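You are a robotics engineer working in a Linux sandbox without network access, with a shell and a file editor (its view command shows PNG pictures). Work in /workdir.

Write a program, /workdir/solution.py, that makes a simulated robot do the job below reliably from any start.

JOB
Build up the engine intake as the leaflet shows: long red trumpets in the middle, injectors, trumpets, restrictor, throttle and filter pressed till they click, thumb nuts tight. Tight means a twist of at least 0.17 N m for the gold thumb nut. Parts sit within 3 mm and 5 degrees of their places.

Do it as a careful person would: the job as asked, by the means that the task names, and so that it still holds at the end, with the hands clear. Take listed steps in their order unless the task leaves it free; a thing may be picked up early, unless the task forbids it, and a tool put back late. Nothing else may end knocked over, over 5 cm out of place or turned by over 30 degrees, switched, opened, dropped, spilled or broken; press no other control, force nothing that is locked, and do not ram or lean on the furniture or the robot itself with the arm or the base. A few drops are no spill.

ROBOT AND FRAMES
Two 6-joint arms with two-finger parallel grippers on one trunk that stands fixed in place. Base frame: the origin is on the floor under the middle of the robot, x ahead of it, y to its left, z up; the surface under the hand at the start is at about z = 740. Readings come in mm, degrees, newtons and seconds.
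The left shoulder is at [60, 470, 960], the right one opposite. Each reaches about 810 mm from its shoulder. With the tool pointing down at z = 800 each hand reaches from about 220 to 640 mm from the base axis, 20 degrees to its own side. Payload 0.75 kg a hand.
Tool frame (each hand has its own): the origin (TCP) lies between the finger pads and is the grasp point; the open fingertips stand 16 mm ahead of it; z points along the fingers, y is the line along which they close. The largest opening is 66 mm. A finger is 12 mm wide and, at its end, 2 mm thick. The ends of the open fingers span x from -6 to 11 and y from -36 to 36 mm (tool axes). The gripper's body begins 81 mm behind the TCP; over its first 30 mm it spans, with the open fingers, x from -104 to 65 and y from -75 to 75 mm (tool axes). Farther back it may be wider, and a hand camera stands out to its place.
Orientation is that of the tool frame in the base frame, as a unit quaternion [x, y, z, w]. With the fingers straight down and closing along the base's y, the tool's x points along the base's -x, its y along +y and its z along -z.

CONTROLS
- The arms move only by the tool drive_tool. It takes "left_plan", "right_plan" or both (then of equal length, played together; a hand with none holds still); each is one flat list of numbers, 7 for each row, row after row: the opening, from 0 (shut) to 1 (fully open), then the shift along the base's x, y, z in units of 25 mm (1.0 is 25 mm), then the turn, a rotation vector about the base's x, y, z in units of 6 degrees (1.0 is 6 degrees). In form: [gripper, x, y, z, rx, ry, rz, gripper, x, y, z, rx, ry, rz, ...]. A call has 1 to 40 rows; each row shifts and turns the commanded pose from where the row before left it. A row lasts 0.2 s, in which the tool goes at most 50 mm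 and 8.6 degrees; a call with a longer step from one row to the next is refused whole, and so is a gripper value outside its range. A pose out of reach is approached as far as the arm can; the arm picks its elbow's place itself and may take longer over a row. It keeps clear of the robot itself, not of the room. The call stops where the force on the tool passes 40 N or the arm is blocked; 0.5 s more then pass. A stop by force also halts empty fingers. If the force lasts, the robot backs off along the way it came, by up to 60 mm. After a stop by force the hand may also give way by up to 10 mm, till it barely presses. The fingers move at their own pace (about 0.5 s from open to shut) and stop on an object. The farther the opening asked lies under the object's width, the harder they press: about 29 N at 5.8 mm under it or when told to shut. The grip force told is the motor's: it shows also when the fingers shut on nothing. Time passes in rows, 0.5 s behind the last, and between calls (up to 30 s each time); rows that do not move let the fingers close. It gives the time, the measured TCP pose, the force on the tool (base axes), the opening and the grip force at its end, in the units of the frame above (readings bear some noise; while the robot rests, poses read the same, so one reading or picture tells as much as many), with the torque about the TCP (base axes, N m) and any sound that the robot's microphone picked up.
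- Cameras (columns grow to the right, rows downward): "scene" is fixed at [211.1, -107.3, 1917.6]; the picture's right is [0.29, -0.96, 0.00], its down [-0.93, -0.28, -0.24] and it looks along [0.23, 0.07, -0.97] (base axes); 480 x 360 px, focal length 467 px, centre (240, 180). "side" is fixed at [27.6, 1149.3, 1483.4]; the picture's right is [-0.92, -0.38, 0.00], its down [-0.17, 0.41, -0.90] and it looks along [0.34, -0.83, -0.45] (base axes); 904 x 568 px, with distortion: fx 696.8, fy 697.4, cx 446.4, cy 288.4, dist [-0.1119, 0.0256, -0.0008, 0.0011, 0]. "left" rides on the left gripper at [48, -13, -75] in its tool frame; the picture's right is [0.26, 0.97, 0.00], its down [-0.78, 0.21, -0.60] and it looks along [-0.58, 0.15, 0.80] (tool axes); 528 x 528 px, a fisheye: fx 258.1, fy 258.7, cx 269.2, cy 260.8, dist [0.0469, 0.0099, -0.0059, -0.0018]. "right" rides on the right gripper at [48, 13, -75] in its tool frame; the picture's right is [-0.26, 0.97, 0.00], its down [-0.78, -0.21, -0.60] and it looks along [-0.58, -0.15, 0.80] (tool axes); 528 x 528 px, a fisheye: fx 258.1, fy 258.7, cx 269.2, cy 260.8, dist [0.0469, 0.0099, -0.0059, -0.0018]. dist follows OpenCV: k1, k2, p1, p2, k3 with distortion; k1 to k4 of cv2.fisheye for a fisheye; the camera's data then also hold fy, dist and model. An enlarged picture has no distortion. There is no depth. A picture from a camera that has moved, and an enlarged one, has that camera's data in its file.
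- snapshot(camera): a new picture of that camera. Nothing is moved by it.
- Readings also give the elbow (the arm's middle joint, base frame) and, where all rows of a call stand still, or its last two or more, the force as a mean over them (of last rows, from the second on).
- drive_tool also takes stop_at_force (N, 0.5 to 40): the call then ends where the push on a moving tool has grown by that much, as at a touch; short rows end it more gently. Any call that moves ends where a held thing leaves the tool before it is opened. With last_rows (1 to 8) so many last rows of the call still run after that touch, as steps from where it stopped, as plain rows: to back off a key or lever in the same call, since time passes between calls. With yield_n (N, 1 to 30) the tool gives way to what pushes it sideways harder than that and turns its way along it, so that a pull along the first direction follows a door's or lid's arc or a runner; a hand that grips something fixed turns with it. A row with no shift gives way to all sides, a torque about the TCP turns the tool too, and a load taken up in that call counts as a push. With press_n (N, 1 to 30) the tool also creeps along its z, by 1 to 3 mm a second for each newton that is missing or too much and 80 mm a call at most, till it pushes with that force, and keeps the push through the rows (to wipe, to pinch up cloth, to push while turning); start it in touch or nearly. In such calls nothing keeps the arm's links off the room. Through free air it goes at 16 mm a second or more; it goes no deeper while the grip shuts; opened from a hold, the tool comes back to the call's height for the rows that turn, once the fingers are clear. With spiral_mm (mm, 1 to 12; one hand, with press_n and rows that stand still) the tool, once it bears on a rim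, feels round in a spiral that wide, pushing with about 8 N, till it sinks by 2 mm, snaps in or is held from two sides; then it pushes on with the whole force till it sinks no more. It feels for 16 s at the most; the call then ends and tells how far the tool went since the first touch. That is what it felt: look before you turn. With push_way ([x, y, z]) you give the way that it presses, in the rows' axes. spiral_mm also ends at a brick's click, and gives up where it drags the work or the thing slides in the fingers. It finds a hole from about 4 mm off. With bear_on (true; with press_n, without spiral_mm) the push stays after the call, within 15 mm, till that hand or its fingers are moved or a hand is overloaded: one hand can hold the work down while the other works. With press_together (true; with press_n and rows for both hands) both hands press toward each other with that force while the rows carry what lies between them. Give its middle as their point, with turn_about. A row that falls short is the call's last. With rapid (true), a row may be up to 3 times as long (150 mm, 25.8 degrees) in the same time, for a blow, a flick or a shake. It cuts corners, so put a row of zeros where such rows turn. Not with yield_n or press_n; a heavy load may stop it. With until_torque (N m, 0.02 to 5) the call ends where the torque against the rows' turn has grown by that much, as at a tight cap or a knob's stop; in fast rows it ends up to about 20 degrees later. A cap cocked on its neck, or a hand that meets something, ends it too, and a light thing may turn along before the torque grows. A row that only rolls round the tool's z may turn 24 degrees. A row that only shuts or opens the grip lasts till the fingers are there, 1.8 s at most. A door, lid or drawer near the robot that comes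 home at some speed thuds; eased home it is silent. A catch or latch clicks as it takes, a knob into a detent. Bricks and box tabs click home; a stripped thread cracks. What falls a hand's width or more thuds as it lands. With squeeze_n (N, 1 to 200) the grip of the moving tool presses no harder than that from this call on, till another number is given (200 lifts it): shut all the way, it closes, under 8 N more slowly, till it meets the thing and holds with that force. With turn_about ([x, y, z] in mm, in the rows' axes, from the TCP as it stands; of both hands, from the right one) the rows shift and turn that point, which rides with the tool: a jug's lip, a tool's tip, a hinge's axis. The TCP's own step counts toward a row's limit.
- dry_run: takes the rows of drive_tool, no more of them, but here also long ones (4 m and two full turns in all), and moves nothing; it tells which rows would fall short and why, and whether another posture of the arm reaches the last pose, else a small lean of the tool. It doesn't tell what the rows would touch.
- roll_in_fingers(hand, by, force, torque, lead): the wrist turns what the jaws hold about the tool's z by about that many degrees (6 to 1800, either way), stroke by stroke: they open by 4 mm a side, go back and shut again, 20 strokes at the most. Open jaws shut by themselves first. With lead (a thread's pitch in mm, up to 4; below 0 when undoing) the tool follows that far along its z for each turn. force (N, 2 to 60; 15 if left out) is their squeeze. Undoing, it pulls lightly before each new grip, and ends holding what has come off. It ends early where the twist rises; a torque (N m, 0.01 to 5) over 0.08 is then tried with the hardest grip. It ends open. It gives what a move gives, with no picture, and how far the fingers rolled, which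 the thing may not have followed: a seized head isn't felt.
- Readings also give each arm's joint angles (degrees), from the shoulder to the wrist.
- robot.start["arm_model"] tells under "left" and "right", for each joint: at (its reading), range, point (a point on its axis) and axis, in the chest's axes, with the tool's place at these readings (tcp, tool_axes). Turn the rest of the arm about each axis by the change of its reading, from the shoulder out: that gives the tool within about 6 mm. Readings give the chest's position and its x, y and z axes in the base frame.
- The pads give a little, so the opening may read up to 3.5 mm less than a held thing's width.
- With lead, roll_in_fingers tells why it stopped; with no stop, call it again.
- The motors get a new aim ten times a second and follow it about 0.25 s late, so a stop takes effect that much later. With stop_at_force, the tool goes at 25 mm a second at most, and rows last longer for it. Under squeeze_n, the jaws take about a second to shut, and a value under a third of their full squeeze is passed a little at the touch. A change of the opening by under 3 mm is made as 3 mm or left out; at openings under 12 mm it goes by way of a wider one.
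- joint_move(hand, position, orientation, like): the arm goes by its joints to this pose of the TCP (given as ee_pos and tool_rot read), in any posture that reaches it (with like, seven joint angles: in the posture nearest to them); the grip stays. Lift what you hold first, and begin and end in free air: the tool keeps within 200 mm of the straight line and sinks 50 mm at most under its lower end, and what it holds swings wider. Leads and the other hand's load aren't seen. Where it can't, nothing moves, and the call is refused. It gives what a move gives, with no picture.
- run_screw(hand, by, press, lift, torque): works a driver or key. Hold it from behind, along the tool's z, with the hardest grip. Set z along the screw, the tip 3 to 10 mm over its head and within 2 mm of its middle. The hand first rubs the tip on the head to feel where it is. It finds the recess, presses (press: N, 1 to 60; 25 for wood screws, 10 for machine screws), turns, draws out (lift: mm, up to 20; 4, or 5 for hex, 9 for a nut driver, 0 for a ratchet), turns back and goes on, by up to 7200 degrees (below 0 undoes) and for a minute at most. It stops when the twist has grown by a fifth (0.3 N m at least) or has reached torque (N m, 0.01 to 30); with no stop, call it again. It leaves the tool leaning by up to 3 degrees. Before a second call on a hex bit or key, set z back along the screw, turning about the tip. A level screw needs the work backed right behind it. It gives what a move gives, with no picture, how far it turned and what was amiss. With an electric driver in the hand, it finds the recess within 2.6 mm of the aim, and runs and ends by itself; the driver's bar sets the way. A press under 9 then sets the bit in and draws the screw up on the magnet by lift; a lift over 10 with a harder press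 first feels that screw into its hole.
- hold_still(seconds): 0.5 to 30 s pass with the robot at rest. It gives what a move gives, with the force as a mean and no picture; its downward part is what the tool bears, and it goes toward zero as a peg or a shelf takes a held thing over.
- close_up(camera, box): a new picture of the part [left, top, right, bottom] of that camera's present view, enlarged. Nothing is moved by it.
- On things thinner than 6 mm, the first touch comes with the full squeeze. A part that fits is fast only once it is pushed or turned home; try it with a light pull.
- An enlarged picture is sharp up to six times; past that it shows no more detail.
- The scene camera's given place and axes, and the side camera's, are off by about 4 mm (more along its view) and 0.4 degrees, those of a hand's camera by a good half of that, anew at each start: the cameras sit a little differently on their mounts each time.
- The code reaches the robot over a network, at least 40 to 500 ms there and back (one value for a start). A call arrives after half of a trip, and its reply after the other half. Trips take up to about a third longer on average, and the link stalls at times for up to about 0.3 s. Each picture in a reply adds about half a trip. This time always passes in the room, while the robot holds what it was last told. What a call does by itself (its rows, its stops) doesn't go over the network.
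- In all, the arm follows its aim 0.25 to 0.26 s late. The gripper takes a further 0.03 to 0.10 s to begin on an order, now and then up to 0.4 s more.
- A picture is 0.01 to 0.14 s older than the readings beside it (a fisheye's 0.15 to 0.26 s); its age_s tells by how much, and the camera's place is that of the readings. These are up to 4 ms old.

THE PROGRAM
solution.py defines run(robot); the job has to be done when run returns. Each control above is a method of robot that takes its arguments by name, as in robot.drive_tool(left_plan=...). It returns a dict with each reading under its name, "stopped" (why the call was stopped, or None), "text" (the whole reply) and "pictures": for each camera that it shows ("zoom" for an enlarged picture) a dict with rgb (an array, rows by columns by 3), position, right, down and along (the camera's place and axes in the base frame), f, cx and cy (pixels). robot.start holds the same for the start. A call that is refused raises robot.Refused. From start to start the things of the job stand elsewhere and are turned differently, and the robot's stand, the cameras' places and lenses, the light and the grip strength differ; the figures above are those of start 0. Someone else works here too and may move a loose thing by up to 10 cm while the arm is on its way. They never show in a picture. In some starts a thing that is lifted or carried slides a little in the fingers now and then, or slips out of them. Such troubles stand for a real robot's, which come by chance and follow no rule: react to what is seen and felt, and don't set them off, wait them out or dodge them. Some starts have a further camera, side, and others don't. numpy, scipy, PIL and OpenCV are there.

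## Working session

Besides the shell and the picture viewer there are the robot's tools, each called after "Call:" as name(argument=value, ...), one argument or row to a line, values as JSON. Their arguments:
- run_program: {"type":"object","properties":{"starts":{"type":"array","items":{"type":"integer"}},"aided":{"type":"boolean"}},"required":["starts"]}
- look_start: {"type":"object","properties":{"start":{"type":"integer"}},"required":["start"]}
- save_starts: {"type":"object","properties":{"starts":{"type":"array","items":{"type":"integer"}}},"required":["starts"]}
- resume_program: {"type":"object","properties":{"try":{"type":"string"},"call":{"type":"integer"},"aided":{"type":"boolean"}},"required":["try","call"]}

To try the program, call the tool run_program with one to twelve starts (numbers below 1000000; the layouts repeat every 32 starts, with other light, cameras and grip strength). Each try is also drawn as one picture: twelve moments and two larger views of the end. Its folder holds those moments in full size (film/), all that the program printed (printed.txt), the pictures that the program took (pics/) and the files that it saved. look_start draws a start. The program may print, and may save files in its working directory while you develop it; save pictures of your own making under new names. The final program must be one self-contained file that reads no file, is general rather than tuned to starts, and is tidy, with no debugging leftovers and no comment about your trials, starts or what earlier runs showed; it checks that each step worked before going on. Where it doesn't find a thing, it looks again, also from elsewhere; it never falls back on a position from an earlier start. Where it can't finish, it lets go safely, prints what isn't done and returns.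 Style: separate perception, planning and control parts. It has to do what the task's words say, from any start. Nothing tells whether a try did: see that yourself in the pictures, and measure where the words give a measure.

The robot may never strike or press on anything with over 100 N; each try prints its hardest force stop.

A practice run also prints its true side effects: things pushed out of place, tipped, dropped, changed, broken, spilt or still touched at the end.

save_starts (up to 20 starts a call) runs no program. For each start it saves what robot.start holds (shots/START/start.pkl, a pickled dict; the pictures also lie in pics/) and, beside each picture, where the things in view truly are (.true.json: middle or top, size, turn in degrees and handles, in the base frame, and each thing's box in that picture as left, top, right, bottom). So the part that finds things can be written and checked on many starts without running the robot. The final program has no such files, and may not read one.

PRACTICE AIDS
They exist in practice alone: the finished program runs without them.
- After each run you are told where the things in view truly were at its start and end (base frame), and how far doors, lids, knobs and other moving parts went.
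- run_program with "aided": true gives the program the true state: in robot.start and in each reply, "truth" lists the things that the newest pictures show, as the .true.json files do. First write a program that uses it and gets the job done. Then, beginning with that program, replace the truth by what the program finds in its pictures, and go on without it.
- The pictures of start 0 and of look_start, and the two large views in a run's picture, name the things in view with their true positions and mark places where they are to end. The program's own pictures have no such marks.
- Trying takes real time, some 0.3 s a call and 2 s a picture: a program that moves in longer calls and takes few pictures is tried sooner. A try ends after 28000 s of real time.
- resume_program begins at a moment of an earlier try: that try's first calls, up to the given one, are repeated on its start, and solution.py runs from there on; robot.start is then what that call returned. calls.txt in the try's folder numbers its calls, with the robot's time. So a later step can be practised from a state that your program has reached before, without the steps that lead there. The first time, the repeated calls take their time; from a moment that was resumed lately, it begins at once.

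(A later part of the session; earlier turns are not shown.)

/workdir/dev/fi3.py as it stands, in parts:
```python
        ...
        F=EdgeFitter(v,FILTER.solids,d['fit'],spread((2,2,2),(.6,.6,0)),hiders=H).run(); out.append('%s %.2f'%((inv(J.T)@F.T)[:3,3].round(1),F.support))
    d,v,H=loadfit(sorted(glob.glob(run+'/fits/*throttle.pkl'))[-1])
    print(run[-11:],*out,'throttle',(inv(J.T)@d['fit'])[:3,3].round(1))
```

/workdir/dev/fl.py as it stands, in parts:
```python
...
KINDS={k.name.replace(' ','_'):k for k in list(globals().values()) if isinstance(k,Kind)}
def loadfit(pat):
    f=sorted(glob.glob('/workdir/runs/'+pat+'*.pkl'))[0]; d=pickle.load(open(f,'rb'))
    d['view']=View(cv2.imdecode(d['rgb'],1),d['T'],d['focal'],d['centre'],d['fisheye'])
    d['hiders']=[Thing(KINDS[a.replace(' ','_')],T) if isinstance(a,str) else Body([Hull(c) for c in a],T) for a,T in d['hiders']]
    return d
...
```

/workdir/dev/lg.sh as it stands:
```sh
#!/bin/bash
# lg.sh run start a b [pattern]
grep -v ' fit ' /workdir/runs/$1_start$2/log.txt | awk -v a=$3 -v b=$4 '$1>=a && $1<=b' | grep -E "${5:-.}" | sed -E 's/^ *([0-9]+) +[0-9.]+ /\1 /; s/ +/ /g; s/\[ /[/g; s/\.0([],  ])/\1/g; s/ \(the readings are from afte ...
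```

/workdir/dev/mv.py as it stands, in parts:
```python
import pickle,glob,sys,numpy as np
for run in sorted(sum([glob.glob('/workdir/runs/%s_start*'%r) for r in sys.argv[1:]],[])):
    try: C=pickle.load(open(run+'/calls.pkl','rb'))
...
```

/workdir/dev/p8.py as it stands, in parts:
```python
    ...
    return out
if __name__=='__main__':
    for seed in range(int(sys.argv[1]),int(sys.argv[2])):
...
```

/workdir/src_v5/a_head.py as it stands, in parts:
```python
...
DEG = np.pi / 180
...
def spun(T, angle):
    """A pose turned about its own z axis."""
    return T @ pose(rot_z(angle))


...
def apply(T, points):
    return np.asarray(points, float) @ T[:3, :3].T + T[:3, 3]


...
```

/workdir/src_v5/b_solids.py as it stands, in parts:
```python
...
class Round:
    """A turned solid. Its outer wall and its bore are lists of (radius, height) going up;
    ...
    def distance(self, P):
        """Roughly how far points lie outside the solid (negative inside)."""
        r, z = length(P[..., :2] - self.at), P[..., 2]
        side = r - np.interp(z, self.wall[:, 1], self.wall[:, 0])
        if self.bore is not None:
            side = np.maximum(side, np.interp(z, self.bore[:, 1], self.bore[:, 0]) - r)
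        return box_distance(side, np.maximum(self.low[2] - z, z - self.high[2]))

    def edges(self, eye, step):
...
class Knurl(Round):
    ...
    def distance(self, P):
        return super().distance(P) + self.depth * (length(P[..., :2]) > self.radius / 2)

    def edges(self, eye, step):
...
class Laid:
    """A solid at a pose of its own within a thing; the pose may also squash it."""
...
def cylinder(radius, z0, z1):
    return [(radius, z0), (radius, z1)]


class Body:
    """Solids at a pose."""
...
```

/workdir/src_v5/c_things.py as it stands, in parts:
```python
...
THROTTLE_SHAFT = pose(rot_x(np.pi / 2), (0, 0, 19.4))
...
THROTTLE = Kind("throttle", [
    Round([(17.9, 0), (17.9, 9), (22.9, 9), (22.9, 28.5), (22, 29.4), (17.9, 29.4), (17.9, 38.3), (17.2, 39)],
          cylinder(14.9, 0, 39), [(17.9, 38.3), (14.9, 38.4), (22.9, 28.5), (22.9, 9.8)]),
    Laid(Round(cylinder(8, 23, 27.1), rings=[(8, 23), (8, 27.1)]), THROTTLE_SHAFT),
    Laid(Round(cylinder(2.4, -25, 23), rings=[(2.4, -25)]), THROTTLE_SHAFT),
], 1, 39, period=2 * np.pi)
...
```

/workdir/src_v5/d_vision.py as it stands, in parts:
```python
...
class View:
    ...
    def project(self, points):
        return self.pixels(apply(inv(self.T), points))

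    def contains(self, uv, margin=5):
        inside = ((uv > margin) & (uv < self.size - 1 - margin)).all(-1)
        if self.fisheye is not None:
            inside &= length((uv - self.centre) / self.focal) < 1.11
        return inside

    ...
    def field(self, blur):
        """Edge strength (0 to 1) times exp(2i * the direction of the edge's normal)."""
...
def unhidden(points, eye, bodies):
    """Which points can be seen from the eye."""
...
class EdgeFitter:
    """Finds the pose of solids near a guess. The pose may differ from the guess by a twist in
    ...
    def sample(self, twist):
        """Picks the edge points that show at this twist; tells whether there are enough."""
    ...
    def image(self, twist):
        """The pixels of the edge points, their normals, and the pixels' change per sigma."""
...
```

```bash
cd /workdir && ls runs/033_start73/fits | grep throttle | grep jpg; grep 'fit throttle' runs/033_start73/log.txt | cut -c1-140; cat dev/sh.py; python dev/sh.py 4 1 'runs/033_start73/fits/1558*throttle.jpg' 'runs/033_start73/fits/1571*throttle.jpg' 'runs/033_start73/fits/1573*throttle.jpg' 'runs/033_start73/fits/1607*throttle.jpg' 'runs/033_start73/fits/1618*throttle.jpg' 'runs/033_start73/fits/1622*throttle.jpg' 'runs/033_start73/fits/1624*throttle.jpg' 'runs/033_start73/fits/1634*throttle.jpg'
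```

```text
1558_233_throttle.jpg
1569_234_throttle.jpg
1570_235_throttle.jpg
1571_236_throttle.jpg
1573_237_throttle.jpg
1584_240_throttle.jpg
1595_243_throttle.jpg
1607_246_throttle.jpg
1618_249_throttle.jpg
1622_250_throttle.jpg
1624_251_throttle.jpg
1634_252_throttle.jpg
1648_257_throttle.jpg
1558 2476.9   fit throttle sup 0.66 n 436 [ 0.3  -0.93  1.57  0.15 -0.01  0.6 ] 0.9s
1569 2490.8   fit throttle sup 0.34 n 419 [ 4.86 -0.25  3.41 -0.28  0.8  -0.15] 1.0s
1570 2490.8   fit throttle sup 0.57 n 338 [ 8.28 -0.1   0.61 -0.24 -0.42  9.03] 1.0s
1571 2490.8   fit throttle sup 0.57 n 480 [-0.04 -0.16 -0.    0.05 -0.06  1.08] 1.1s
1573 2498.4   fit throttle sup 0.59 n 480 [-0.01  0.02 -0.09  0.02 -0.22 -0.12] 1.1s
1584 2511.9   fit throttle sup 0.56 n 476 [ 0.69 -0.14 -0.42 -0.25  2.48  0.77] 1.0s
1595 2525.2   fit throttle sup 0.55 n 481 [-0.05  0.02 -0.04  0.03 -0.62 -0.14] 0.9s
1607 2539.8   fit throttle sup 0.55 n 478 [ 0.04 -0.02  0.05 -0.01 -0.01  0.1 ] 1.0s
1618 2553.2   fit throttle sup 0.58 n 477 [ 0.31  0.11 -0.08  0.09  0.18 -0.78] 1.0s
1622 2559.1   fit throttle sup 0.66 n 557 [ 0.12  0.08 -0.85 -0.35  0.18 -0.88] 1.0s
1624 2561.7   fit throttle sup 0.69 n 518 [-0.49 -0.18  0.19  0.15 -0.49  9.97] 0.9s
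1634 2576.7   fit throttle sup 0.68 n 518 [ 0.4  -0.21 -1.08  0.31 -0.69  0.72] 0.9s
1648 2596.8   fit throttle sup 0.59 n 200 [-0.34  0.07 -0.3   0.04 -0.02 -0.47] 0.6s
import sys,glob,cv2,numpy as np
# usage: sh.py ncols scale files...
n=int(sys.argv[1]); s=float(sys.argv[2]); F=[f for a in sys.argv[3:] for f in sorted(glob.glob(a))]
ims=[]
for f in F:
    im=cv2.imread(f); im=cv2.resize(im,None,fx=s*528/im.shape[0],fy=s*528/im.shape[0],interpolation=cv2.INTER_AREA if s<1 else cv2.INTER_CUBIC)
    cv2.putText(im,f.split('/')[-1][:-4],(3,14),0,.45,(0,255,255)); ims.append(im)
h=max(i.shape[0] for i in ims); w=max(i.shape[1] for i in ims)
W=np.zeros((h*((len(ims)+n-1)//n),w*min(n,len(ims)),3),np.uint8)
for k,i in enumerate(ims): W[h*(k//n):h*(k//n)+i.shape[0],w*(k%n):w*(k%n)+i.shape[1]]=i
cv2.imwrite('/workdir/tmp/a.png',W); print(len(ims),W.shape)
8 (1056, 2112, 3)
```

View /workdir/tmp/a.png

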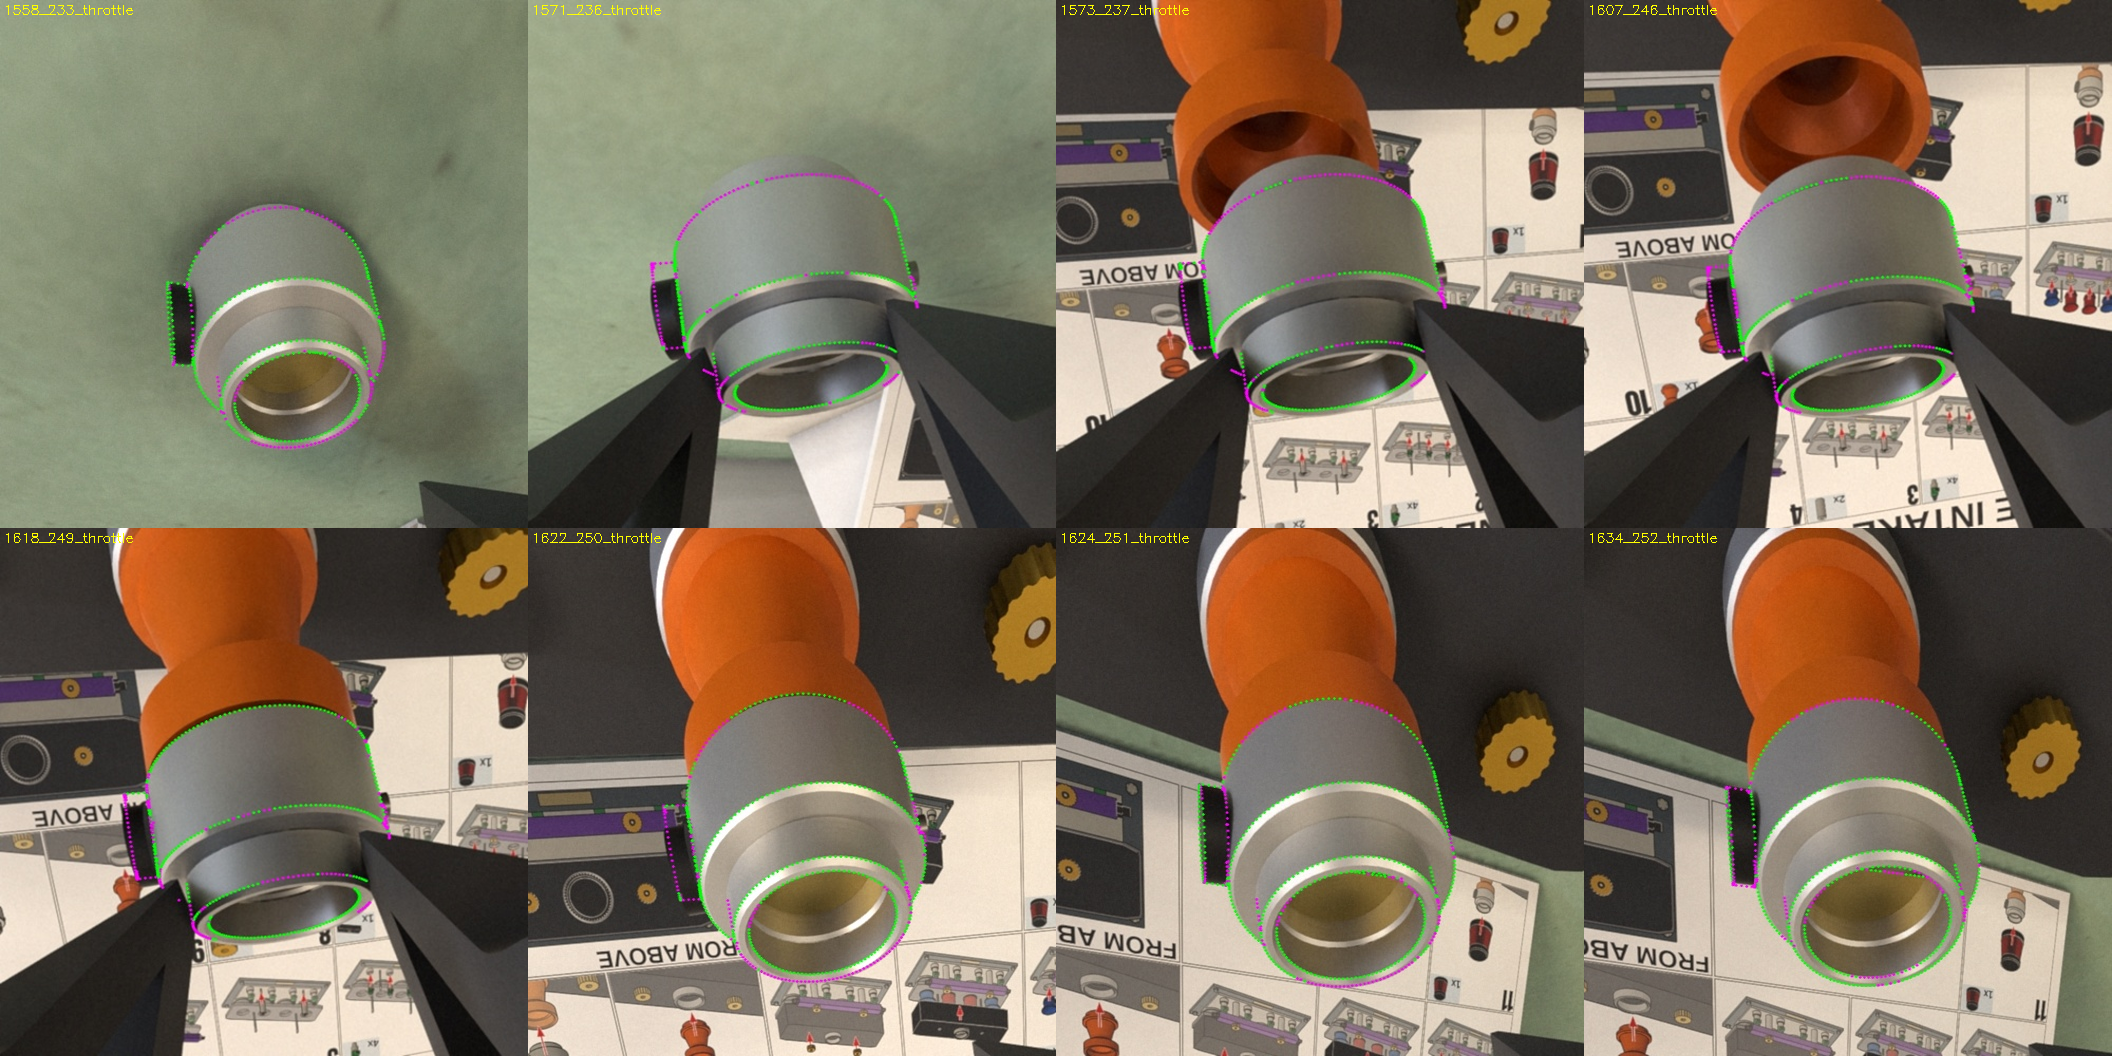

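```bash
cd /workdir/dev && cat cl.py; python cl.py 033_start73 right 1557 1570; cd ..; grep -h -A12 'PLAN.*h38' runs/03[13]_start*/log.txt | grep -E 'UNSETT|load|PLAN' | cut -c1-110 | head -60
```

```text
from m1 import *
run,name,a,b=sys.argv[1:5]
for d in calls(run,name):
    if int(a)<=d['n']<=int(b):
        print(d['n'],d['rows'],'p',d['T'][:3,3].round(1),'c-p',(d['cmd'][:3,3]-d['T'][:3,3]).round(1),'h%.1f l%.1f'%(heading_of(d['T'])/DEG,lean_of(d['T'])/DEG),'ch%.1f'%(heading_of(d['cmd'])/DEG),'F',d['F'].round(),'M',d['M'],d['opening'],(d['stopped'] or '')[11:70])
1557 17 p [ 546.8   95.1 -140.2] c-p [ 1.4 -0.6 -7.4] h57.7 l37.4 ch58.1 F [-5. -1.  4.] M [0.19 0.07 0.02] 43.7 
1559 5 p [ 549.9   99.7 -173.5] c-p [ 2.6  0.4 -4.6] h59.3 l37.5 ch59.5 F [-10.  -1.   4.] M [-0.14  0.03  0.03] 43.7 
1560 3 p [ 547.6  101.1 -177.3] c-p [ 2.2 -3.1 -5.6] h59.1 l37.9 ch59.4 F [-10.   2.   3.] M [-0.07 -0.2  -0.24] 43.9 
1561 3 p [ 548.8   96.7 -177.2] c-p [ 0.8 -2.5 -6.7] h59.1 l37.6 ch59.5 F [-3.  0.  4.] M [ 0.09  0.05 -0.02] 43.7 
1562 3 p [ 548.7   96.4 -177.4] c-p [-0.1 -1.7 -7.4] h59.2 l37.6 ch59.4 F [-2.  1.  4.] M [-0.09  0.02  0.  ] 43.9 
1563 3 p [ 548.6   96.5 -177.6] c-p [-1.2 -1.1 -8. ] h59.0 l37.9 ch59.4 F [ 6. -1.  4.] M [0.08 0.2  0.24] 43.7 
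1564 3 p [ 547.9   96.5 -177.9] c-p [-1.6 -0.4 -8.4] h58.7 l38.3 ch59.5 F [2. 1. 4.] M [ 0.14  0.05 -0.12] 43.9 
1565 3 p [ 547.4   96.5 -178.4] c-p [-1.8  1.  -8.5] h58.5 l38.2 ch59.9 F [ 5. -0.  4.] M [0.17 0.2  0.04] 44.3 
1566 3 p [ 547.3   96.5 -178.3] c-p [-1.9  1.6 -8.8] h58.8 l38.2 ch60.3 F [ 5. -1.  3.] M [ 0.21  0.15 -0.07] 44.3 
1567 1 p [ 547.4   96.2 -177.4] c-p [-2.   1.9 -9.7] h59.5 l38.0 ch60.3 F [-2. -1.  5.] M [0.2  0.08 0.03] 34.2 
1568 6 p [ 546.9   97.5 -134.8] c-p [ 5.9 -0.1 13. ] h59.8 l37.4 ch60.0 F [ 4. -1. -9.] M [ 0.06 -0.06 -0.14] 34.2 
1478 2485.4 PLAN 2.1 right lean 40 pick 58 place 50 l40 r-0 h38 final [ 588. -307.] [505.  14. 913.]
1486 2497.8 load [-0.3  1.4  1.7] tilt 0.2 open 34.2
1488 2503.4 load [3.4 1.5 6.2] tilt 1.8 open 34.2
1675 3162.2 PLAN 2.0 right lean 40 pick 50 place 50 l40 r-0 h38 final [ 631. -342.] [550. -36. 913.]
1682 3174.4 load [1.  0.5 0.3] tilt 0.3 open 34.7
1684 3180.3 load [1.  0.5 0.3] tilt 0.2 open 34.7
1629 2693.0 PLAN 8.2 right lean 55 pick 74 place 50 l55 r0 h38 final [ 638. -237.] [559.  67. 913.]
1638 2714.6 load [-1.1  3.   1.5] tilt 1.4 open 39.4
1642 2720.1 load [0.8 0.1 3.7] tilt 7.9 open 34.7
2041 3392.2 PLAN 12.6 right lean 35 pick 22 place 10 l35 r-0 h38 relay [ 704. -304.] [380. -60. 740.]
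2049 3413.1 load [-0.7  0.5  0.9] tilt 0.5 open 34.6
2051 3419.4 load [-0.7  0.5  0.9] tilt 0.2 open 34.6
2058 3432.5 PLAN 4.8 left lean 50 pick -30 place -30 l50 r0 h38 final [384. -58.] [610.  21. 913.]
2066 3454.8 load [ 0.6 -1.4 -0.9] tilt 0.8 open 35.2
2068 3460.1 load [ 0.7 -1.4 -1.2] tilt 0.5 open 35.2
1847 3188.9 PLAN 8.9 right lean 55 pick 64 place 40 l55 r-0 h38 final [ 663. -190.] [539.  76. 913.]
1856 3210.1 load [-0.2  3.6  0.1] tilt 1.9 open 39.2
1858 3215.9 load [-0.2  3.5  0.2] tilt 0.9 open 39.2
1868 3229.5 UNSETTLED [ 49.  48.  49. -12.  29.  15.]
1803 3249.6 PLAN 8.1 right lean 20 pick 38 place 30 l20 r0 h38 relay [ 583. -244.] [320.   0. 740.]
1811 3270.4 load [-0.3  1.3 -0.2] tilt 1.1 open 35.2
1813 3276.6 load [-0.3  1.3 -0.2] tilt 0.4 open 35.2
1821 3289.1 UNSETTLED [ 66.  39.  87. -17.  39.  45.]
1826 3297.8 PLAN 1.6 left lean 35 pick -30 place -30 l35 r0 h38 final [323.   3.] [562.  61. 913.]
1834 3321.4 load [0.5 1.1 0.4] tilt 0.5 open 35.2
1836 3326.8 load [0.6 1.1 0.3] tilt 1.0 open 35.2
1668 2766.0 PLAN 2.3 right lean 40 pick 38 place 50 l40 r0 h38 final [ 629. -342.] [547. -35. 913.]
1675 2776.6 load [-0.1  0.5  0.6] tilt 0.4 open 35.0
1677 2782.0 load [-0.1  0.5  0.6] tilt 0.4 open 35.0
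1567 2763.0 PLAN 2.1 right lean 40 pick 44 place 60 l40 r-0 h38 final [ 667. -345.] [557. -35. 913.]
1574 2775.0 load [-0.7  0.3  1. ] tilt 1.4 open 35.1
1576 2780.5 load [-0.7  0.3  1. ] tilt 0.4 open 35.1
1617 2999.7 PLAN 3.6 right lean 45 pick 64 place 40 l45 r0 h38 final [ 626. -323.] [565.  18. 913.]
1625 3019.7 load [0.6 0.8 0.6] tilt 0.4 open 34.7
1627 3025.9 load [0.6 0.8 0.7] tilt 0.6 open 34.7
1551 2692.3 PLAN 2.2 right lean 40 pick 48 place 60 l40 r-0 h38 final [ 615. -314.] [506.   7. 913.]
1553 2696.5 PLAN 2.0 right lean 40 pick 50 place 50 l40 r0 h38 final [ 615. -312.] [506.   7. 913.]
1561 2708.4 load [0.4 0.3 0.5] tilt 0.4 open 34.8
1563 2714.4 load [0.4 0.3 0.5] tilt 0.1 open 34.8
1578 2734.7 PLAN 0.9 left lean 35 pick -47 place -50 l35 r0 h38 final [506.   8.] [506.   7. 913.]
1586 2755.1 load [ 2.2 -0.5  0.1] tilt 0.8 open 34.8
1588 2757.9 load [ 2.3 -0.5 -0. ] tilt 0.1 open 34.8
1757 3407.3 PLAN 4.0 right lean 45 pick 42 place 50 l45 r-0 h38 final [ 651. -310.] [550.  12. 913.]
1764 3420.6 load [ 0.7  0.2 -0. ] tilt 2.0 open 34.4
1766 3426.8 load [0.7 0.2 0. ] tilt 0.9 open 34.4
1648 3004.3 PLAN 3.4 right lean 45 pick 50 place 50 l45 r-0 h38 final [ 663. -224.] [559.  10. 913.]
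1657 3018.6 load [0.2 0.1 0.7] tilt 0.3 open 34.8
1659 3024.2 load [0.2 0.  0.6] tilt 0.5 open 34.8
1465 2932.5 PLAN 1.9 right lean 40 pick 48 place 40 l40 r-0 h38 final [ 650. -261.] [507.   9. 913.]
1473 2946.7 load [-0.3  0.9  0.6] tilt 0.9 open 34.6
1475 2952.6 load [-0.3  0.9  0.7] tilt 0.3 open 34.6
1556 2472.7 PLAN 2.2 right lean 40 pick 54 place 30 l40 r0 h38 final [ 612. -382.] [550. -41. 913.]
1566 2487.5 UNSETTLED [  -1.   44.   86.   54.   40. -100.]
1571 2490.8 load [-6.5  1.   6.1] tilt 0.4 open 34.2
1573 2498.4 load [-6.5  1.   6.2] tilt 0.2 open 34.2
1585 2505.7 PLAN 1.9 right lean 40 pick 44 place 40 l40 r-0 h38 final [ 637. -354.] [553. -37. 913.]
1593 2517.9 load [0.2 0.7 0.6] tilt 1.3 open 34.8
1595 2523.2 load [0.2 0.7 0.6] tilt 0.1 open 34.8
```

```bash
cd /workdir/dev && cat vis.py | head -30; cat > y1.py <<'E'
from fl import *
import sys
SHRUNK=[Laid(Round(cylinder(7.3,23.5,26.4),rings=[(7.3,23.5),(7.3,25),(7.3,26.4),(4,26.4)],outline=False),THROTTLE_SHAFT),Laid(Round(cylinder(1.6,-24.4,-23.3),rings=[(1.6,-24.4),(1.6,-23.4)],outline=False),THROTTLE_SHAFT)]
def curves(view,T,hiders,turns):
    body,*details=THROTTLE.solids; E=[];D=[];N=[]
    grey=cv2.GaussianBlur(view.rgb.max(2).astype(np.float32),(0,0),0.8)
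    for turn in turns:
        F=EdgeFitter(view,details,spun(T,turn),np.zeros(6),hiders=[Body([body],T),*hiders],step=0.6)
        if F.sample(np.zeros(6)):
            uv,n,_=F.image(np.zeros(6)); u,v=np.round(uv).astype(int).T
            E.append((view.field(1.5)[v,u]@(n[:,0]-1j*n[:,1])**2).real/np.sqrt(len(uv))); N.append(len(uv))
        else: E.append(0); N.append(0)
        P=apply(spun(T,turn),np.vstack([p for s in SHRUNK for p,_ in s.edges(np.array([0,0,1000.]),0.8)]))
        ok=view.contains(view.project(P)); P=P[ok]
        P=P[unhidden(P,view.T[:3,3],[Body([body],T),*hiders])] if len(P) else P
        u,v=np.round(view.project(P)).astype(int).T
        D.append(grey[v,u].mean() if len(P)>5 else np.nan)
    return np.array(E),np.array(D),np.array(N)
if __name__=='__main__':
  turns=np.arange(-20,20.1,1)*DEG
  for run in sys.argv[1:]:
    for d0 in sorted(glob.glob('/workdir/runs/%s'%run)):
        out=[]
        for f in sorted(glob.glob(d0+'/fits/*throttle.pkl')):
            d=loadfit(f[len('/workdir/runs/'):-4]); E,D,N=curves(d['view'],d['fit'],d['hiders'],turns)
            out.append('%s:%d/%s(%.1f>%.1f,n%d)'%(f.split('/')[-1][:4],turns[E.argmax()]/DEG,round(turns[np.nanargmin(D)]/DEG) if np.isfinite(D).any() else '-',E.max(),E[20],N[20]))
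        print(d0.split('/')[-1],' '.join(out),flush=True)
E
(timeout 500 python y1.py '031_*' > ../tmp/y31.txt &); timeout 500 python y1.py '033_*'; sleep 20; cat ../tmp/y31.txt
```

```text
import sys,glob,pickle,time,os; os.environ["OMP_NUM_THREADS"]="1"
sys.path.insert(0,'/workdir/dev')
from an import sheet,plot,perr,Cam,load,tri
import kin
for f in sorted(glob.glob('/workdir/src/*.py')): exec(compile(open(f).read(),f,'exec'))
np.set_printoptions(precision=2,suppress=True,linewidth=200)
def draw(view,fitter,fit,im=None,s=2,col=(255,0,255)):
    if im is None: im=cv2.resize(view.rgb,None,fx=s,fy=s,interpolation=cv2.INTER_CUBIC)
    if not hasattr(fitter,'points') or len(fitter.points)<1: return im
    uv,n,_=fitter.image(fit.twist); gap,st=fitter.offsets(uv,n,0.8)
    for p,g,w in zip(uv,gap,st):
        cv2.circle(im,tuple(np.round(((p+0.5)*s-0.5)*16).astype(int)),14,(0,255,0) if abs(g)<0.8 and w>0.4 else col,-1,cv2.LINE_AA,4)
    return im
033_start64 1569:0/0(8.0>8.0,n177) 1574:0/0(8.0>8.0,n140) 1576:0/0(7.4>7.4,n140) 1585:0/0(7.5>7.5,n141) 1589:0/0(8.5>8.5,n187) 1591:0/-1(6.2>6.2,n169) 1601:0/-1(6.1>6.1,n169) 1613:0/-1(5.1>5.1,n142)
033_start66 1620:0/-1(6.8>6.8,n149) 1625:0/-1(7.4>7.4,n141) 1627:0/-1(6.2>6.2,n141) 1639:0/-1(6.7>6.7,n141) 1643:0/-1(5.9>5.9,n160) 1645:0/-1(6.4>6.4,n153) 1657:0/-1(5.9>5.9,n163) 1670:0/-1(5.4>5.4,n142)
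033_start67 1553:0/0(7.0>7.0,n163) 1555:0/-1(6.9>6.9,n163) 1561:0/0(7.7>7.7,n141) 1563:0/-1(7.4>7.4,n141) 1574:0/-1(7.3>7.3,n140) 1578:0/0(6.6>6.6,n165) 1581:0/1(5.1>5.1,n106) 1586:0/2(2.7>2.7,n41) 1588:0/2(2.7>2.7,n41) 1595:0/2(2.6>2.6,n42) 1599:0/-20(6.0>6.0,n111) 1601:0/-1(4.9>4.9,n120) 1611:0/-1(5.3>5.3,n143) 1624:0/0(5.7>5.7,n142)
033_start69 1759:0/0(8.3>8.3,n154) 1764:0/-1(8.5>8.5,n141) 1766:0/-1(7.3>7.3,n141) 1774:0/-1(7.5>7.5,n141) 1778:0/0(6.6>6.6,n158) 1780:0/0(5.7>5.7,n141) 1796:0/0(6.4>6.4,n150) 1808:0/-1(6.3>6.3,n142)
033_start70 1650:0/-1(8.3>8.3,n158) 1657:0/-1(8.5>8.5,n141) 1659:0/-1(8.0>8.0,n141) 1670:0/-1(8.2>8.2,n141) 1684:0/0(8.3>8.3,n141) 1688:0/0(7.7>7.7,n163) 1690:0/-1(5.4>5.4,n141) 1701:0/-1(5.8>5.8,n142) 1713:0/-1(5.5>5.5,n142)
033_start72 1467:0/0(7.5>7.5,n165) 1473:0/-1(7.6>7.6,n141) 1475:0/-1(7.0>7.0,n141) 1483:0/-1(7.3>7.3,n141) 1487:0/0(7.0>7.0,n169) 1489:0/-1(7.3>7.3,n165) 1499:0/0(7.4>7.4,n173) 1511:0/0(5.8>5.8,n142)
033_start73 1558:0/0(7.4>7.4,n158) 1569:0/19(1.7>1.7,n141) 1570:1/16(5.5>5.2,n174) 1571:13/12(5.5>5.3,n160) 1573:0/11(5.5>5.5,n161) 1584:10/9(5.6>5.0,n163) 1595:0/7(5.6>5.6,n163) 1607:0/7(5.7>5.7,n163) 1618:1/10(5.3>5.0,n166) 1622:0/0(5.8>5.8,n164) 1624:0/0(7.3>7.3,n163) 1634:0/-1(7.4>7.4,n174) 1648:0/0(6.2>6.2,n142)
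033_start74 1587:0/-1(7.5>7.5,n164) 1593:0/-1(7.7>7.7,n141) 1595:0/-1(7.2>7.2,n141) 1604:0/0(7.3>7.3,n141) 1608:0/0(6.9>6.9,n164) 1610:0/-1(7.0>7.0,n158) 1622:0/-1(6.9>6.9,n168) 1638:0/-1(5.4>5.4,n151)
031_start33 1480:0/0(6.2>6.2,n165) 1486:0/-1(7.2>7.2,n141) 1488:0/-1(6.9>6.9,n141) 1498:0/-1(7.0>7.0,n141) 1502:0/-1(6.1>6.1,n169) 1504:0/-1(6.6>6.6,n163) 1518:0/-1(6.4>6.4,n169) 1532:0/-1(5.3>5.3,n141)
031_start36 1677:0/0(7.5>7.5,n164) 1682:0/0(7.9>7.9,n141) 1684:0/-1(7.1>7.1,n141) 1695:0/0(6.4>6.4,n141) 1699:0/0(6.4>6.4,n169) 1701:0/-1(6.8>6.8,n161) 1713:0/-1(6.6>6.6,n171) 1727:0/-1(5.2>5.2,n142)
031_start39 1632:0/-1(7.7>7.7,n141) 1638:0/-1(7.5>7.5,n141) 1640:0/-1(4.5>4.5,n140) 1641:-1/-1(7.4>7.4,n140) 1642:0/-1(7.5>7.5,n140) 1651:0/-1(8.1>8.1,n141) 1662:0/-1(7.9>7.9,n141) 1678:0/-1(8.0>8.0,n141) 1690:0/-1(7.9>7.9,n141) 1694:0/-1(7.4>7.4,n142) 1697:0/1(6.0>6.0,n109) 1712:0/1(5.4>5.4,n114) 1743:0/8(2.6>2.6,n33)
031_start43 
031_start44 2044:0/0(6.5>6.5,n156) 2049:0/-2(5.5>5.5,n121) 2051:-13/-2(5.4>5.3,n121) 2061:0/0(5.9>5.9,n104) 2066:0/1(5.7>5.7,n100) 2068:0/0(6.0>6.0,n99) 2078:0/0(6.0>6.0,n99) 2089:0/-1(5.9>5.9,n98) 2097:1/-1(5.2>5.0,n98) 2101:0/0(4.7>4.7,n104) 2103:0/-2(3.6>3.6,n74) 2114:0/-2(3.1>3.1,n78) 2148:0/-17(3.2>3.2,n61)
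031_start45 1850:0/-1(7.2>7.2,n141) 1856:0/-1(7.5>7.5,n141) 1858:0/-1(7.3>7.3,n141) 1872:0/-1(7.5>7.5,n141) 1876:0/-1(6.8>6.8,n141) 1879:0/-15(5.3>5.3,n107) 1888:0/1(5.8>5.8,n124) 1922:-3/-8(1.5>1.4,n32)
031_start46 1806:-1/0(9.5>9.2,n245) 1811:0/-1(7.6>7.6,n178) 1813:0/-1(7.4>7.4,n179) 1829:0/-2(7.7>7.7,n137) 1834:0/4(4.8>4.8,n78) 1836:0/3(4.1>4.1,n76) 1849:0/4(4.6>4.6,n77) 1853:0/-1(7.8>7.8,n134) 1855:0/-2(5.7>5.7,n102) 1867:0/-3(5.4>5.4,n105) 1898:0/8(2.0>2.0,n37)
031_start47 1670:0/0(8.2>8.2,n164) 1675:0/0(8.3>8.3,n141) 1677:0/-1(7.1>7.1,n141) 1686:0/0(7.2>7.2,n141) 1690:0/0(7.6>7.6,n168) 1692:0/0(7.5>7.5,n153) 1707:0/0(8.0>8.0,n158) 1719:0/-1(5.9>5.9,n142)
```

```bash
cd /workdir/dev && cat ed.py; cat > y2.py <<'E'
from fl import *
import sys
def scan(view,kind,T,hiders,turns):
    body,*details=kind.solids; S=[]
    grey=view.rgb.max(2).astype(float)
    centre=(details[0].low+details[0].high)/2
    for turn in turns:
        F=EdgeFitter(view,details,spun(T,turn),np.zeros(6),hiders=[Body([body],T),*hiders],step=1.0)
        if F.sample(np.zeros(6)):
            uv,n,_=F.image(np.zeros(6)); u,v=np.round(uv).astype(int).T
            E=(view.field(1.5)[v,u]@(n[:,0]-1j*n[:,1])**2).real/np.sqrt(len(uv))
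            P=F.points[details[0].distance(F.points)<0.1]
            if len(P)<5: S.append((E,np.nan)); continue
            u,v=np.clip(np.round(view.project(apply(F.guess,0.75*P+0.25*centre))).astype(int),0,view.size-1).T
            S.append((E,grey[v,u].mean()))
        else: S.append((0,np.nan))
    return np.array(S).T
if __name__=='__main__':
  turns=np.arange(-24,24.1,1.5)*DEG
  for run in sys.argv[2:]:
    for d0 in sorted(glob.glob('/workdir/runs/%s'%run)):
        out=[]
        for f in sorted(glob.glob(d0+'/fits/*%s.pkl'%sys.argv[1])):
            d=loadfit(f[len('/workdir/runs/'):-4]); E,D=scan(d['view'],KINDS[d['name']],d['fit'],d['hiders'],turns)
            s=np.nan_to_num(E/D); k=s.argmax()
            out.append('.' if k==16 else '%s:%.1f(%.2f D%.0f>%.0f)'%(f.split('/')[-1][:4],turns[k]/DEG,s[k]/(s[16]+1e-9),D[16],D[k]))
        print(d0.split('/')[-1],' '.join(out),flush=True)
E
(timeout 500 python y2.py throttle '031_*' '027*' '029*' > ../tmp/y31.txt &); timeout 500 python y2.py throttle '033_*';  timeout 300 python y2.py injector '033_start7*'; cat ../tmp/y31.txt
```

```text
def sub(f,a,b,n=1):
    s=open('/workdir/src/'+f).read(); assert s.count(a)>=1,(f,a); open('/workdir/src/'+f,'w').write(s.replace(a,b) if n==0 else s.replace(a,b,n))
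def block(f,start,end,new):
    s=open('/workdir/src/'+f).read(); i=s.index(start); j=s.index(end,i) if end else len(s); open('/workdir/src/'+f,'w').write(s[:i]+new+s[j:])
033_start64 . . . . . . . .
033_start66 . . . . . . . .
033_start67 . . . . . . . 1586:-1.5(17792358.46 Dnan>70) 1588:-1.5(17327500.92 Dnan>75) . . . . .
033_start69 . . . . . . . .
033_start70 . . . . . . . . .
033_start72 . . 1475:-1.5(1.01 D33>30) . . . . .
033_start73 . . 1570:15.0(1.84 D76>41) 1571:13.5(1.97 D70>38) 1573:13.5(2.03 D78>36) 1584:9.0(1.36 D48>37) 1595:10.5(1.31 D47>36) 1607:10.5(1.33 D51>37) 1618:10.5(1.29 D52>39) . . . .
033_start74 . . 1595:-1.5(1.00 D36>32) . . . . .
033_start70 0041:1.5(1.00 D36>32) 0047:1.5(1.13 D17>14) 0049:1.5(1.04 D26>22) 0057:1.5(1.09 D22>19) . . 0073:-1.5(1.06 D19>16) 0075:-1.5(1.01 D26>22) 0082:-1.5(1.00 D25>22) . . . . . . . 0122:-1.5(1.00 D23>19) 0124:-1.5(1.01 D24>20) . .
033_start72 . 0047:1.5(1.08 D18>15) 0049:1.5(1.07 D18>15) . . . 0073:-1.5(1.04 D15>13) 0075:-1.5(1.02 D21>19) 0085:-1.5(1.08 D20>17) . . 0100:-1.5(1.17 D16>13) 0102:-1.5(1.09 D19>16) 0112:-1.5(1.06 D14>12) . . 0129:1.5(1.11 D15>12) 0131:1.5(1.05 D16>14) 0140:1.5(1.01 D15>13) .
033_start73 0042:1.5(1.02 D64>58) 0049:1.5(1.12 D26>22) 0051:1.5(1.05 D22>19) 0061:1.5(1.08 D23>20) 0066:1.5(1.00 D63>58) . 0074:-1.5(1.09 D31>26) 0076:-1.5(1.05 D26>22) 0084:1.5(1.08 D28>24) . . . . . . 0117:1.5(1.01 D70>64) 0123:1.5(1.14 D31>26) 0125:1.5(1.06 D19>17) 0133:1.5(1.04 D22>20) .
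033_start74 0043:1.5(1.03 D30>26) 0049:-1.5(1.09 D8>7) 0051:-1.5(1.09 D22>19) 0063:-1.5(1.10 D20>17) . . . . . . . 0100:-1.5(1.05 D13>11) 0102:-1.5(1.09 D19>17) 0111:-1.5(1.01 D14>12) . 0119:-1.5(1.04 D26>22) 0128:-1.5(1.15 D8>7) 0130:-1.5(1.09 D18>15) 0138:-1.5(1.05 D17>15) .
031_start33 . . . . . . . .
031_start36 . . . . . . . .
031_start39 . . . 1641:-1.5(1.02 D40>38) . . . . . . . . 1743:-7.5(35357480.09 Dnan>34)
031_start43 
031_start44 . . . . . . . . . 2101:-1.5(1.05 D67>59) . . .
031_start45 . . . . . . . 1922:-4.5(28232725.49 Dnan>39)
031_start46 . . . . . . . . . . 1898:-3.0(39431067.34 Dnan>35)
031_start47 . . . . . . . .
027_start10 . . . . . . . .
027_start11 
027_start12 
027_start2 . . . . . . . . . 1652:-1.5(1.02 D41>38)
027_start3 . . . . . . . .
027_start7 . 1539:-1.5(1.00 D28>26) 1541:-1.5(1.04 D31>27) . . . . .
027_start8 . . . . . . 1426:-4.5(7068662.89 Dnan>59) 1428:-4.5(5732968.55 Dnan>64) 1437:-1.5(35261983.72 Dnan>44) . . . .
027_start9 . . 1637:1.5(1.00 D31>31) 1646:1.5(1.03 D29>29) . . . .
029_start12 
029_start13 
029_start14 
029_start15 
```

```bash
cd /workdir && cat > dev/pk.py <<'E'
import sys,re,glob,numpy as np,collections
R=collections.defaultdict(list)
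for run in sys.argv[1:]:
  for f in sorted(glob.glob('/workdir/runs/%s_start*/log.txt'%run)):
    want=False; uns=False
    for l in open(f):
        w=l.split()
        if len(w)<3: continue
        if w[2]=='=====': kind=w[3]
        if w[2]=='PLAN' and len(w)>6: want=True; uns=False; n0=int(w[0]); lean=int(w[6]); arm=w[4][0]
        if w[2]=='UNSETTLED': uns=True
        if w[2]=='load' and want:
            want=False; v=np.array([float(x) for x in re.search(r'\[(.*?)\]',l).group(1).split()]); c,s=np.cos(np.radians(lean)),np.sin(np.radians(lean))
            R[kind].append((-c*v[0]+s*v[2],v[1],-s*v[0]-c*v[2],int(w[0])-n0,uns,f.split('/')[-2][-10:]+':'+w[0]+arm+str(lean)))
for k,r in R.items():
    a=np.array([x[:4] for x in r]); print(k,len(r),'fwd/side/up mean',a.mean(0).round(1),'sd',a.std(0).round(1),'unsettled',sum(x[4] for x in r))
    print('    ',[(x[5],np.round(x[:3],1).tolist(),'U'*x[4]) for x in r if abs(x[0])>3 or abs(x[2])>2.5])
E
python dev/pk.py 031 033
```

```text
injector 64 fwd/side/up mean [ 0.9  0.3 -0.2  8.4] sd [0.7 0.8 0.8 1.1] unsettled 0
     []
pillar 33 fwd/side/up mean [-0.2 -0.1  0.5  8.5] sd [1.  0.7 1.1 1.2] unsettled 0
     [('31_start36:193l25', [2.3, -0.2, -3.6], '')]
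fuel 15 fwd/side/up mean [-0.1 -0.   0.8  8.5] sd [1.2 0.7 0.7 0.9] unsettled 0
     [('31_start44:226l35', [-3.1, -1.5, 0.6], '')]
thumb 63 fwd/side/up mean [-0.4  0.1  0.1  8.7] sd [0.9 0.7 0.7 1.4] unsettled 0
     []
short 37 fwd/side/up mean [-0.2  0.3  0.4  9.1] sd [1.2 0.7 1.5 1.5] unsettled 1
     [('31_start33:756l20', [3.6, 1.2, -7.1], ''), ('33_start69:918r25', [-1.3, -0.6, 2.6], '')]
long 34 fwd/side/up mean [0.5 0.5 0.5 8.8] sd [0.8 0.5 0.8 1.3] unsettled 0
     [('31_start39:817r15', [1.7, 0.5, 3.4], '')]
plenum 15 fwd/side/up mean [-0.4 -0.2  0.2  8.8] sd [0.7 0.6 0.9 1. ] unsettled 0
     []
restrictor 16 fwd/side/up mean [0.7 0.8 0.3 8.6] sd [0.6 0.4 1.  0.9] unsettled 0
     []
throttle 18 fwd/side/up mean [ 0.7  0.8 -0.5  8.3] sd [2.2 1.1 0.4 1.7] unsettled 1
     [('33_start73:1571r40', [8.9, 1.0, -0.5], 'U')]
air 19 fwd/side/up mean [-0.3  0.6  1.5  8.3] sd [0.9 0.7 0.7 1.2] unsettled 0
     [('33_start72:1507r45', [-0.3, 1.4, 2.5], '')]
```

```bash
cd /workdir && dev/lg.sh 033 69 1024 1135 | cut -c1-130; dev/lg.sh 033 67 157 241 | cut -c1-130
```

```text
1024 CHECKPOINT plenum_cover
1024 ===== thumb nut [0. -70. 118.]
1024 PLAN 5.9 left lean 45 pick -80 place -50 l45 r-0 h12 final [391. 210.] [550. -58. 858.]
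1034 load [-0.1 -0.8 -1.3] tilt 0.2 open 21.2 T [394, 215] z[783, 796] yaw -69 tilt 0
1036 load [0.1 -0.8 -1.5] tilt 0.6 open 21.2 T [553, -58] z[880, 894] yaw -39 tilt 1
1045 UNSETTLED [-45. 54. 46. -9. 34. 6.]
1045 hover off [1.1 0. 19.3 -0.7 0.4 0. ] F [-9. 8. 1.] open 21.2
1047 push 4 off [0.9 0.3 12.5 -0.2 0.1 0. ] F [6. -6. 9.] open 20.3
1047 AIM False off [0.9 0.3 12.5 -0.2 0.1 0. ] F [6. -6. 9.] open 20.3
1051 load [-0.5 -0.8 -1.3] tilt 5.3 open 20.3 T [558, -56] z[887, 903] yaw -28 tilt 5
1053 hover off [0.6 -0. 15.6 0.1 0.2 0. ] F [19. -17. -4.] open 20.3
1055 push 4 off [0.5 -0.3 12.7 -0. -0. 0. ] F [1. -1. 9.] open 20.3
1055 AIM False off [0.5 -0.3 12.7 -0. -0. 0. ] F [1. -1. 9.] open 20.3
1059 load [-0.5 -0.8 -1.2] tilt 0.7 open 20.3 T [555, -57] z[884, 898] yaw -29 tilt 1
1062 hover off [0.9 -0.8 16.3 -0.2 0.6 0. ] F [-3. 4. 2.] open 20.3
1064 push 4 off [1.5 -1.1 13.5 0.2 0.7 0. ] F [-5. 5. 6.] open 20.3
1064 AIM False off [1.5 -1.1 13.5 0.2 0.7 0. ] F [-5. 5. 6.] open 20.3
1068 load [-0.4 -0.8 -1.2] tilt 0.6 open 20.3 T [557, -56] z[889, 903] yaw -28 tilt 1
1075 hover off [1.1 -0. 16.9 -0.1 0.4 0. ] F [-7. 7. 2.] open 20.3
1077 push 4 off [1.4 -1.1 13.4 0. 1. 0. ] F [-6. 5. 7.] open 20.3
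1077 AIM False off [1.4 -1.1 13.4 0. 1. 0. ] F [-6. 5. 7.] open 20.3
1081 load [-0.5 -0.8 -1.1] tilt 0.2 open 20.3 T [557, -56] z[886, 899] yaw -28 tilt 0
1083 hover off [-0.6 -0.8 16.9 -0.1 -0.2 0. ] F [4. -4. 3.] open 20.3
1085 push 4 off [-0.3 -0.3 11.8 0.2 0.2 0. ] F [7. -6. 10.] open 20.3
1085 AIM False off [-0.3 -0.3 11.8 0.2 0.2 0. ] F [7. -6. 10.] open 20.3
1089 load [-0.5 -0.8 -1.4] tilt 0.8 open 20.3 T [558, -55] z[886, 900] yaw -27 tilt 1
1093 hover off [0.5 -0.8 17.6 -0.1 0.5 0. ] F [-11. 10. 1.] open 20.3
1095 push 4 off [1.5 -0.1 13.3 0.2 0.1 0. ] F [4. -4. 9.] open 20.3
1095 AIM False off [1.5 -0.1 13.3 0.2 0.1 0. ] F [4. -4. 9.] open 20.3
1099 load [-0.5 -0.8 -1.3] tilt 0.1 open 20.3 T [554, -58] z[886, 899] yaw -28 tilt 0
1104 hover off [0.4 0.7 16.7 -0.3 0.4 0. ] F [-9. 7. 2.] open 20.3
1106 push 4 off [1.7 0.7 13.5 -0.9 0.5 0. ] F [-3. 3. 8.] open 20.3
1106 AIM False off [1.7 0.7 13.5 -0.9 0.5 0. ] F [-3. 3. 8.] open 20.3
1110 load [-0.5 -0.8 -1.3] tilt 0.2 open 20.3 T [557, -58] z[887, 900] yaw -28 tilt 0
1115 hover off [0.1 -1.4 17.2 -0.6 0. 0. ] F [-8. 9. 1.] open 20.3
1117 push 4 off [0.9 -2.3 13.3 -0.3 0.2 0. ] F [-1. 2. 8.] open 20.3
1117 AIM False off [0.9 -2.3 13.3 -0.3 0.2 0. ] F [-1. 2. 8.] open 20.3
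1121 load [-0.5 -0.8 -1.2] tilt 0.2 open 20.3 T [557, -55] z[887, 900] yaw -28 tilt 0
1123 hover off [2.1 -0.4 18.3 -0.6 0.6 0. ] F [5. -5. 4.] open 20.3
1125 push 4 off [1.5 -0.4 13.4 -0.2 0.6 0. ] F [10. -10. 7.] open 20.3
1125 AIM False off [1.5 -0.4 13.4 -0.2 0.6 0. ] F [10. -10. 7.] open 20.3
1129 load [-0.5 -0.8 -1.2] tilt 0.5 open 20.3 T [557, -58] z[890, 904] yaw -28 tilt 1
1134 hover off [-0.2 -0.3 17.4 -0.9 0.6 0. ] F [16. -14. -5.] open 20.3
1135 AIM True off [-1.5 0.4 9. -0.3 0.1 0. ] F [2. -1. 3.] open 20.3
157 CHECKPOINT injectors
157 ===== pillar [-78. -70. 13.9]
157 PLAN 0.8 left lean 30 pick -50 place -70 l30 r-0 h40 final [609. 199.] [428. -64. 754.]
166 load [-0. -0.6 -1.4] tilt 1.5 open 16.5 T [610, 206] z[786, 832] yaw -61 tilt 1
168 load [0.2 -0.7 -1.9] tilt 0.5 open 16.5 T [424, -59] z[846, 892] yaw -81 tilt 1
177 UNSETTLED [-53. 46. 58. -11. 49. 27.]
177 hover off [1.8 -0.9 83.3 0.1 1. -0. ] F [4. -4. -4.] open 16.5
179 push 4 off [0.3 -1.5 76.4 0.4 0.9 -0. ] F [-0. -1. 8.] open 16.5
179 AIM False off [0.3 -1.5 76.4 0.4 0.9 -0. ] F [-0. -1. 8.] open 16.5
183 load [0.4 -0.9 -2.5] tilt 0.4 open 16.5 T [428, -56] z[845, 891] yaw -81 tilt 1
187 hover off [0.2 -0.8 81.3 -0.5 0.4 -0. ] F [10. -12. -4.] open 16.5
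189 push 4 off [-0.3 -1. 76.8 -0. 0.1 -0. ] F [-2. 2. 7.] open 16.5
189 AIM False off [-0.3 -1. 76.8 -0. 0.1 -0. ] F [-2. 2. 7.] open 16.5
193 load [0.5 -0.9 -2.5] tilt 0.6 open 16.5 T [427, -56] z[844, 891] yaw -81 tilt 2
196 hover off [0.7 -1.4 79.7 -0.6 0. -0. ] F [-2. 4. 2.] open 16.5
198 push 4 off [1.2 -3.4 76.7 -0.6 0.6 -0. ] F [-5. 5. 6.] open 16.3
198 AIM False off [1.2 -3.4 76.7 -0.6 0.6 -0. ] F [-5. 5. 6.] open 16.3
202 load [0.5 -0.9 -2.7] tilt 1.5 open 16.3 T [428, -58] z[848, 895] yaw -84 tilt 3
206 hover off [0.9 -0.4 82.4 -0.1 0.6 -0. ] F [5. -7. -5.] open 16.3
208 push 4 off [1.6 -1.3 76.6 0.1 0.9 -0. ] F [1. -3. 7.] open 16.1
208 AIM False off [1.6 -1.3 76.6 0.1 0.9 -0. ] F [1. -3. 7.] open 16.1
212 load [0.4 -0.9 -2.6] tilt 1.8 open 16.1 T [427, -57] z[845, 892] yaw -86 tilt 3
216 hover off [-0. -1.7 83.4 -0.4 1. -0. ] F [10. -13. -3.] open 16.1
218 push 4 off [-0.7 -0.6 76.4 -0.3 0.6 -0. ] F [-3. 5. 5.] open 16.1
218 AIM False off [-0.7 -0.6 76.4 -0.3 0.6 -0. ] F [-3. 5. 5.] open 16.1
222 load [0.4 -0.9 -2.7] tilt 0.5 open 16.1 T [428, -58] z[847, 893] yaw -86 tilt 1
230 hover off [0.1 -0.8 81.5 -0.7 0.7 -0. ] F [14. -16. -3.] open 16.1
231 AIM True off [-0.8 1.9 71.4 -0.2 -0. -0. ] F [-5. 8. 2.] open 16.1
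235 low True off [-0.2 2.4 0.7 -0.1 -0.3 -0. ] F [-2. 2. 5.] open 15.8
236 push 5 off [-0.4 2.4 0.7 -0.3 -0.3 -0. ] F [-2. 4. 8.] open 15.8
237 load [0.3 -0.8 -2.4] tilt 1.2 open 15.8 T [427, -56] z[754, 800] yaw -90 tilt 0
241 SEEN pillar 0.76 [0.6 0.1 0.4 -0.2 0.3 -0. ] y0.3 T [427, -56] z[754, 800] yaw -90 tilt 0
241 ===== pillar [-78. 70. 13.9]
241 PLAN 1.7 left lean 35 pick -20 place -90 l35 r-0 h40 final [677. 212.] [428. 76. 754.]
```

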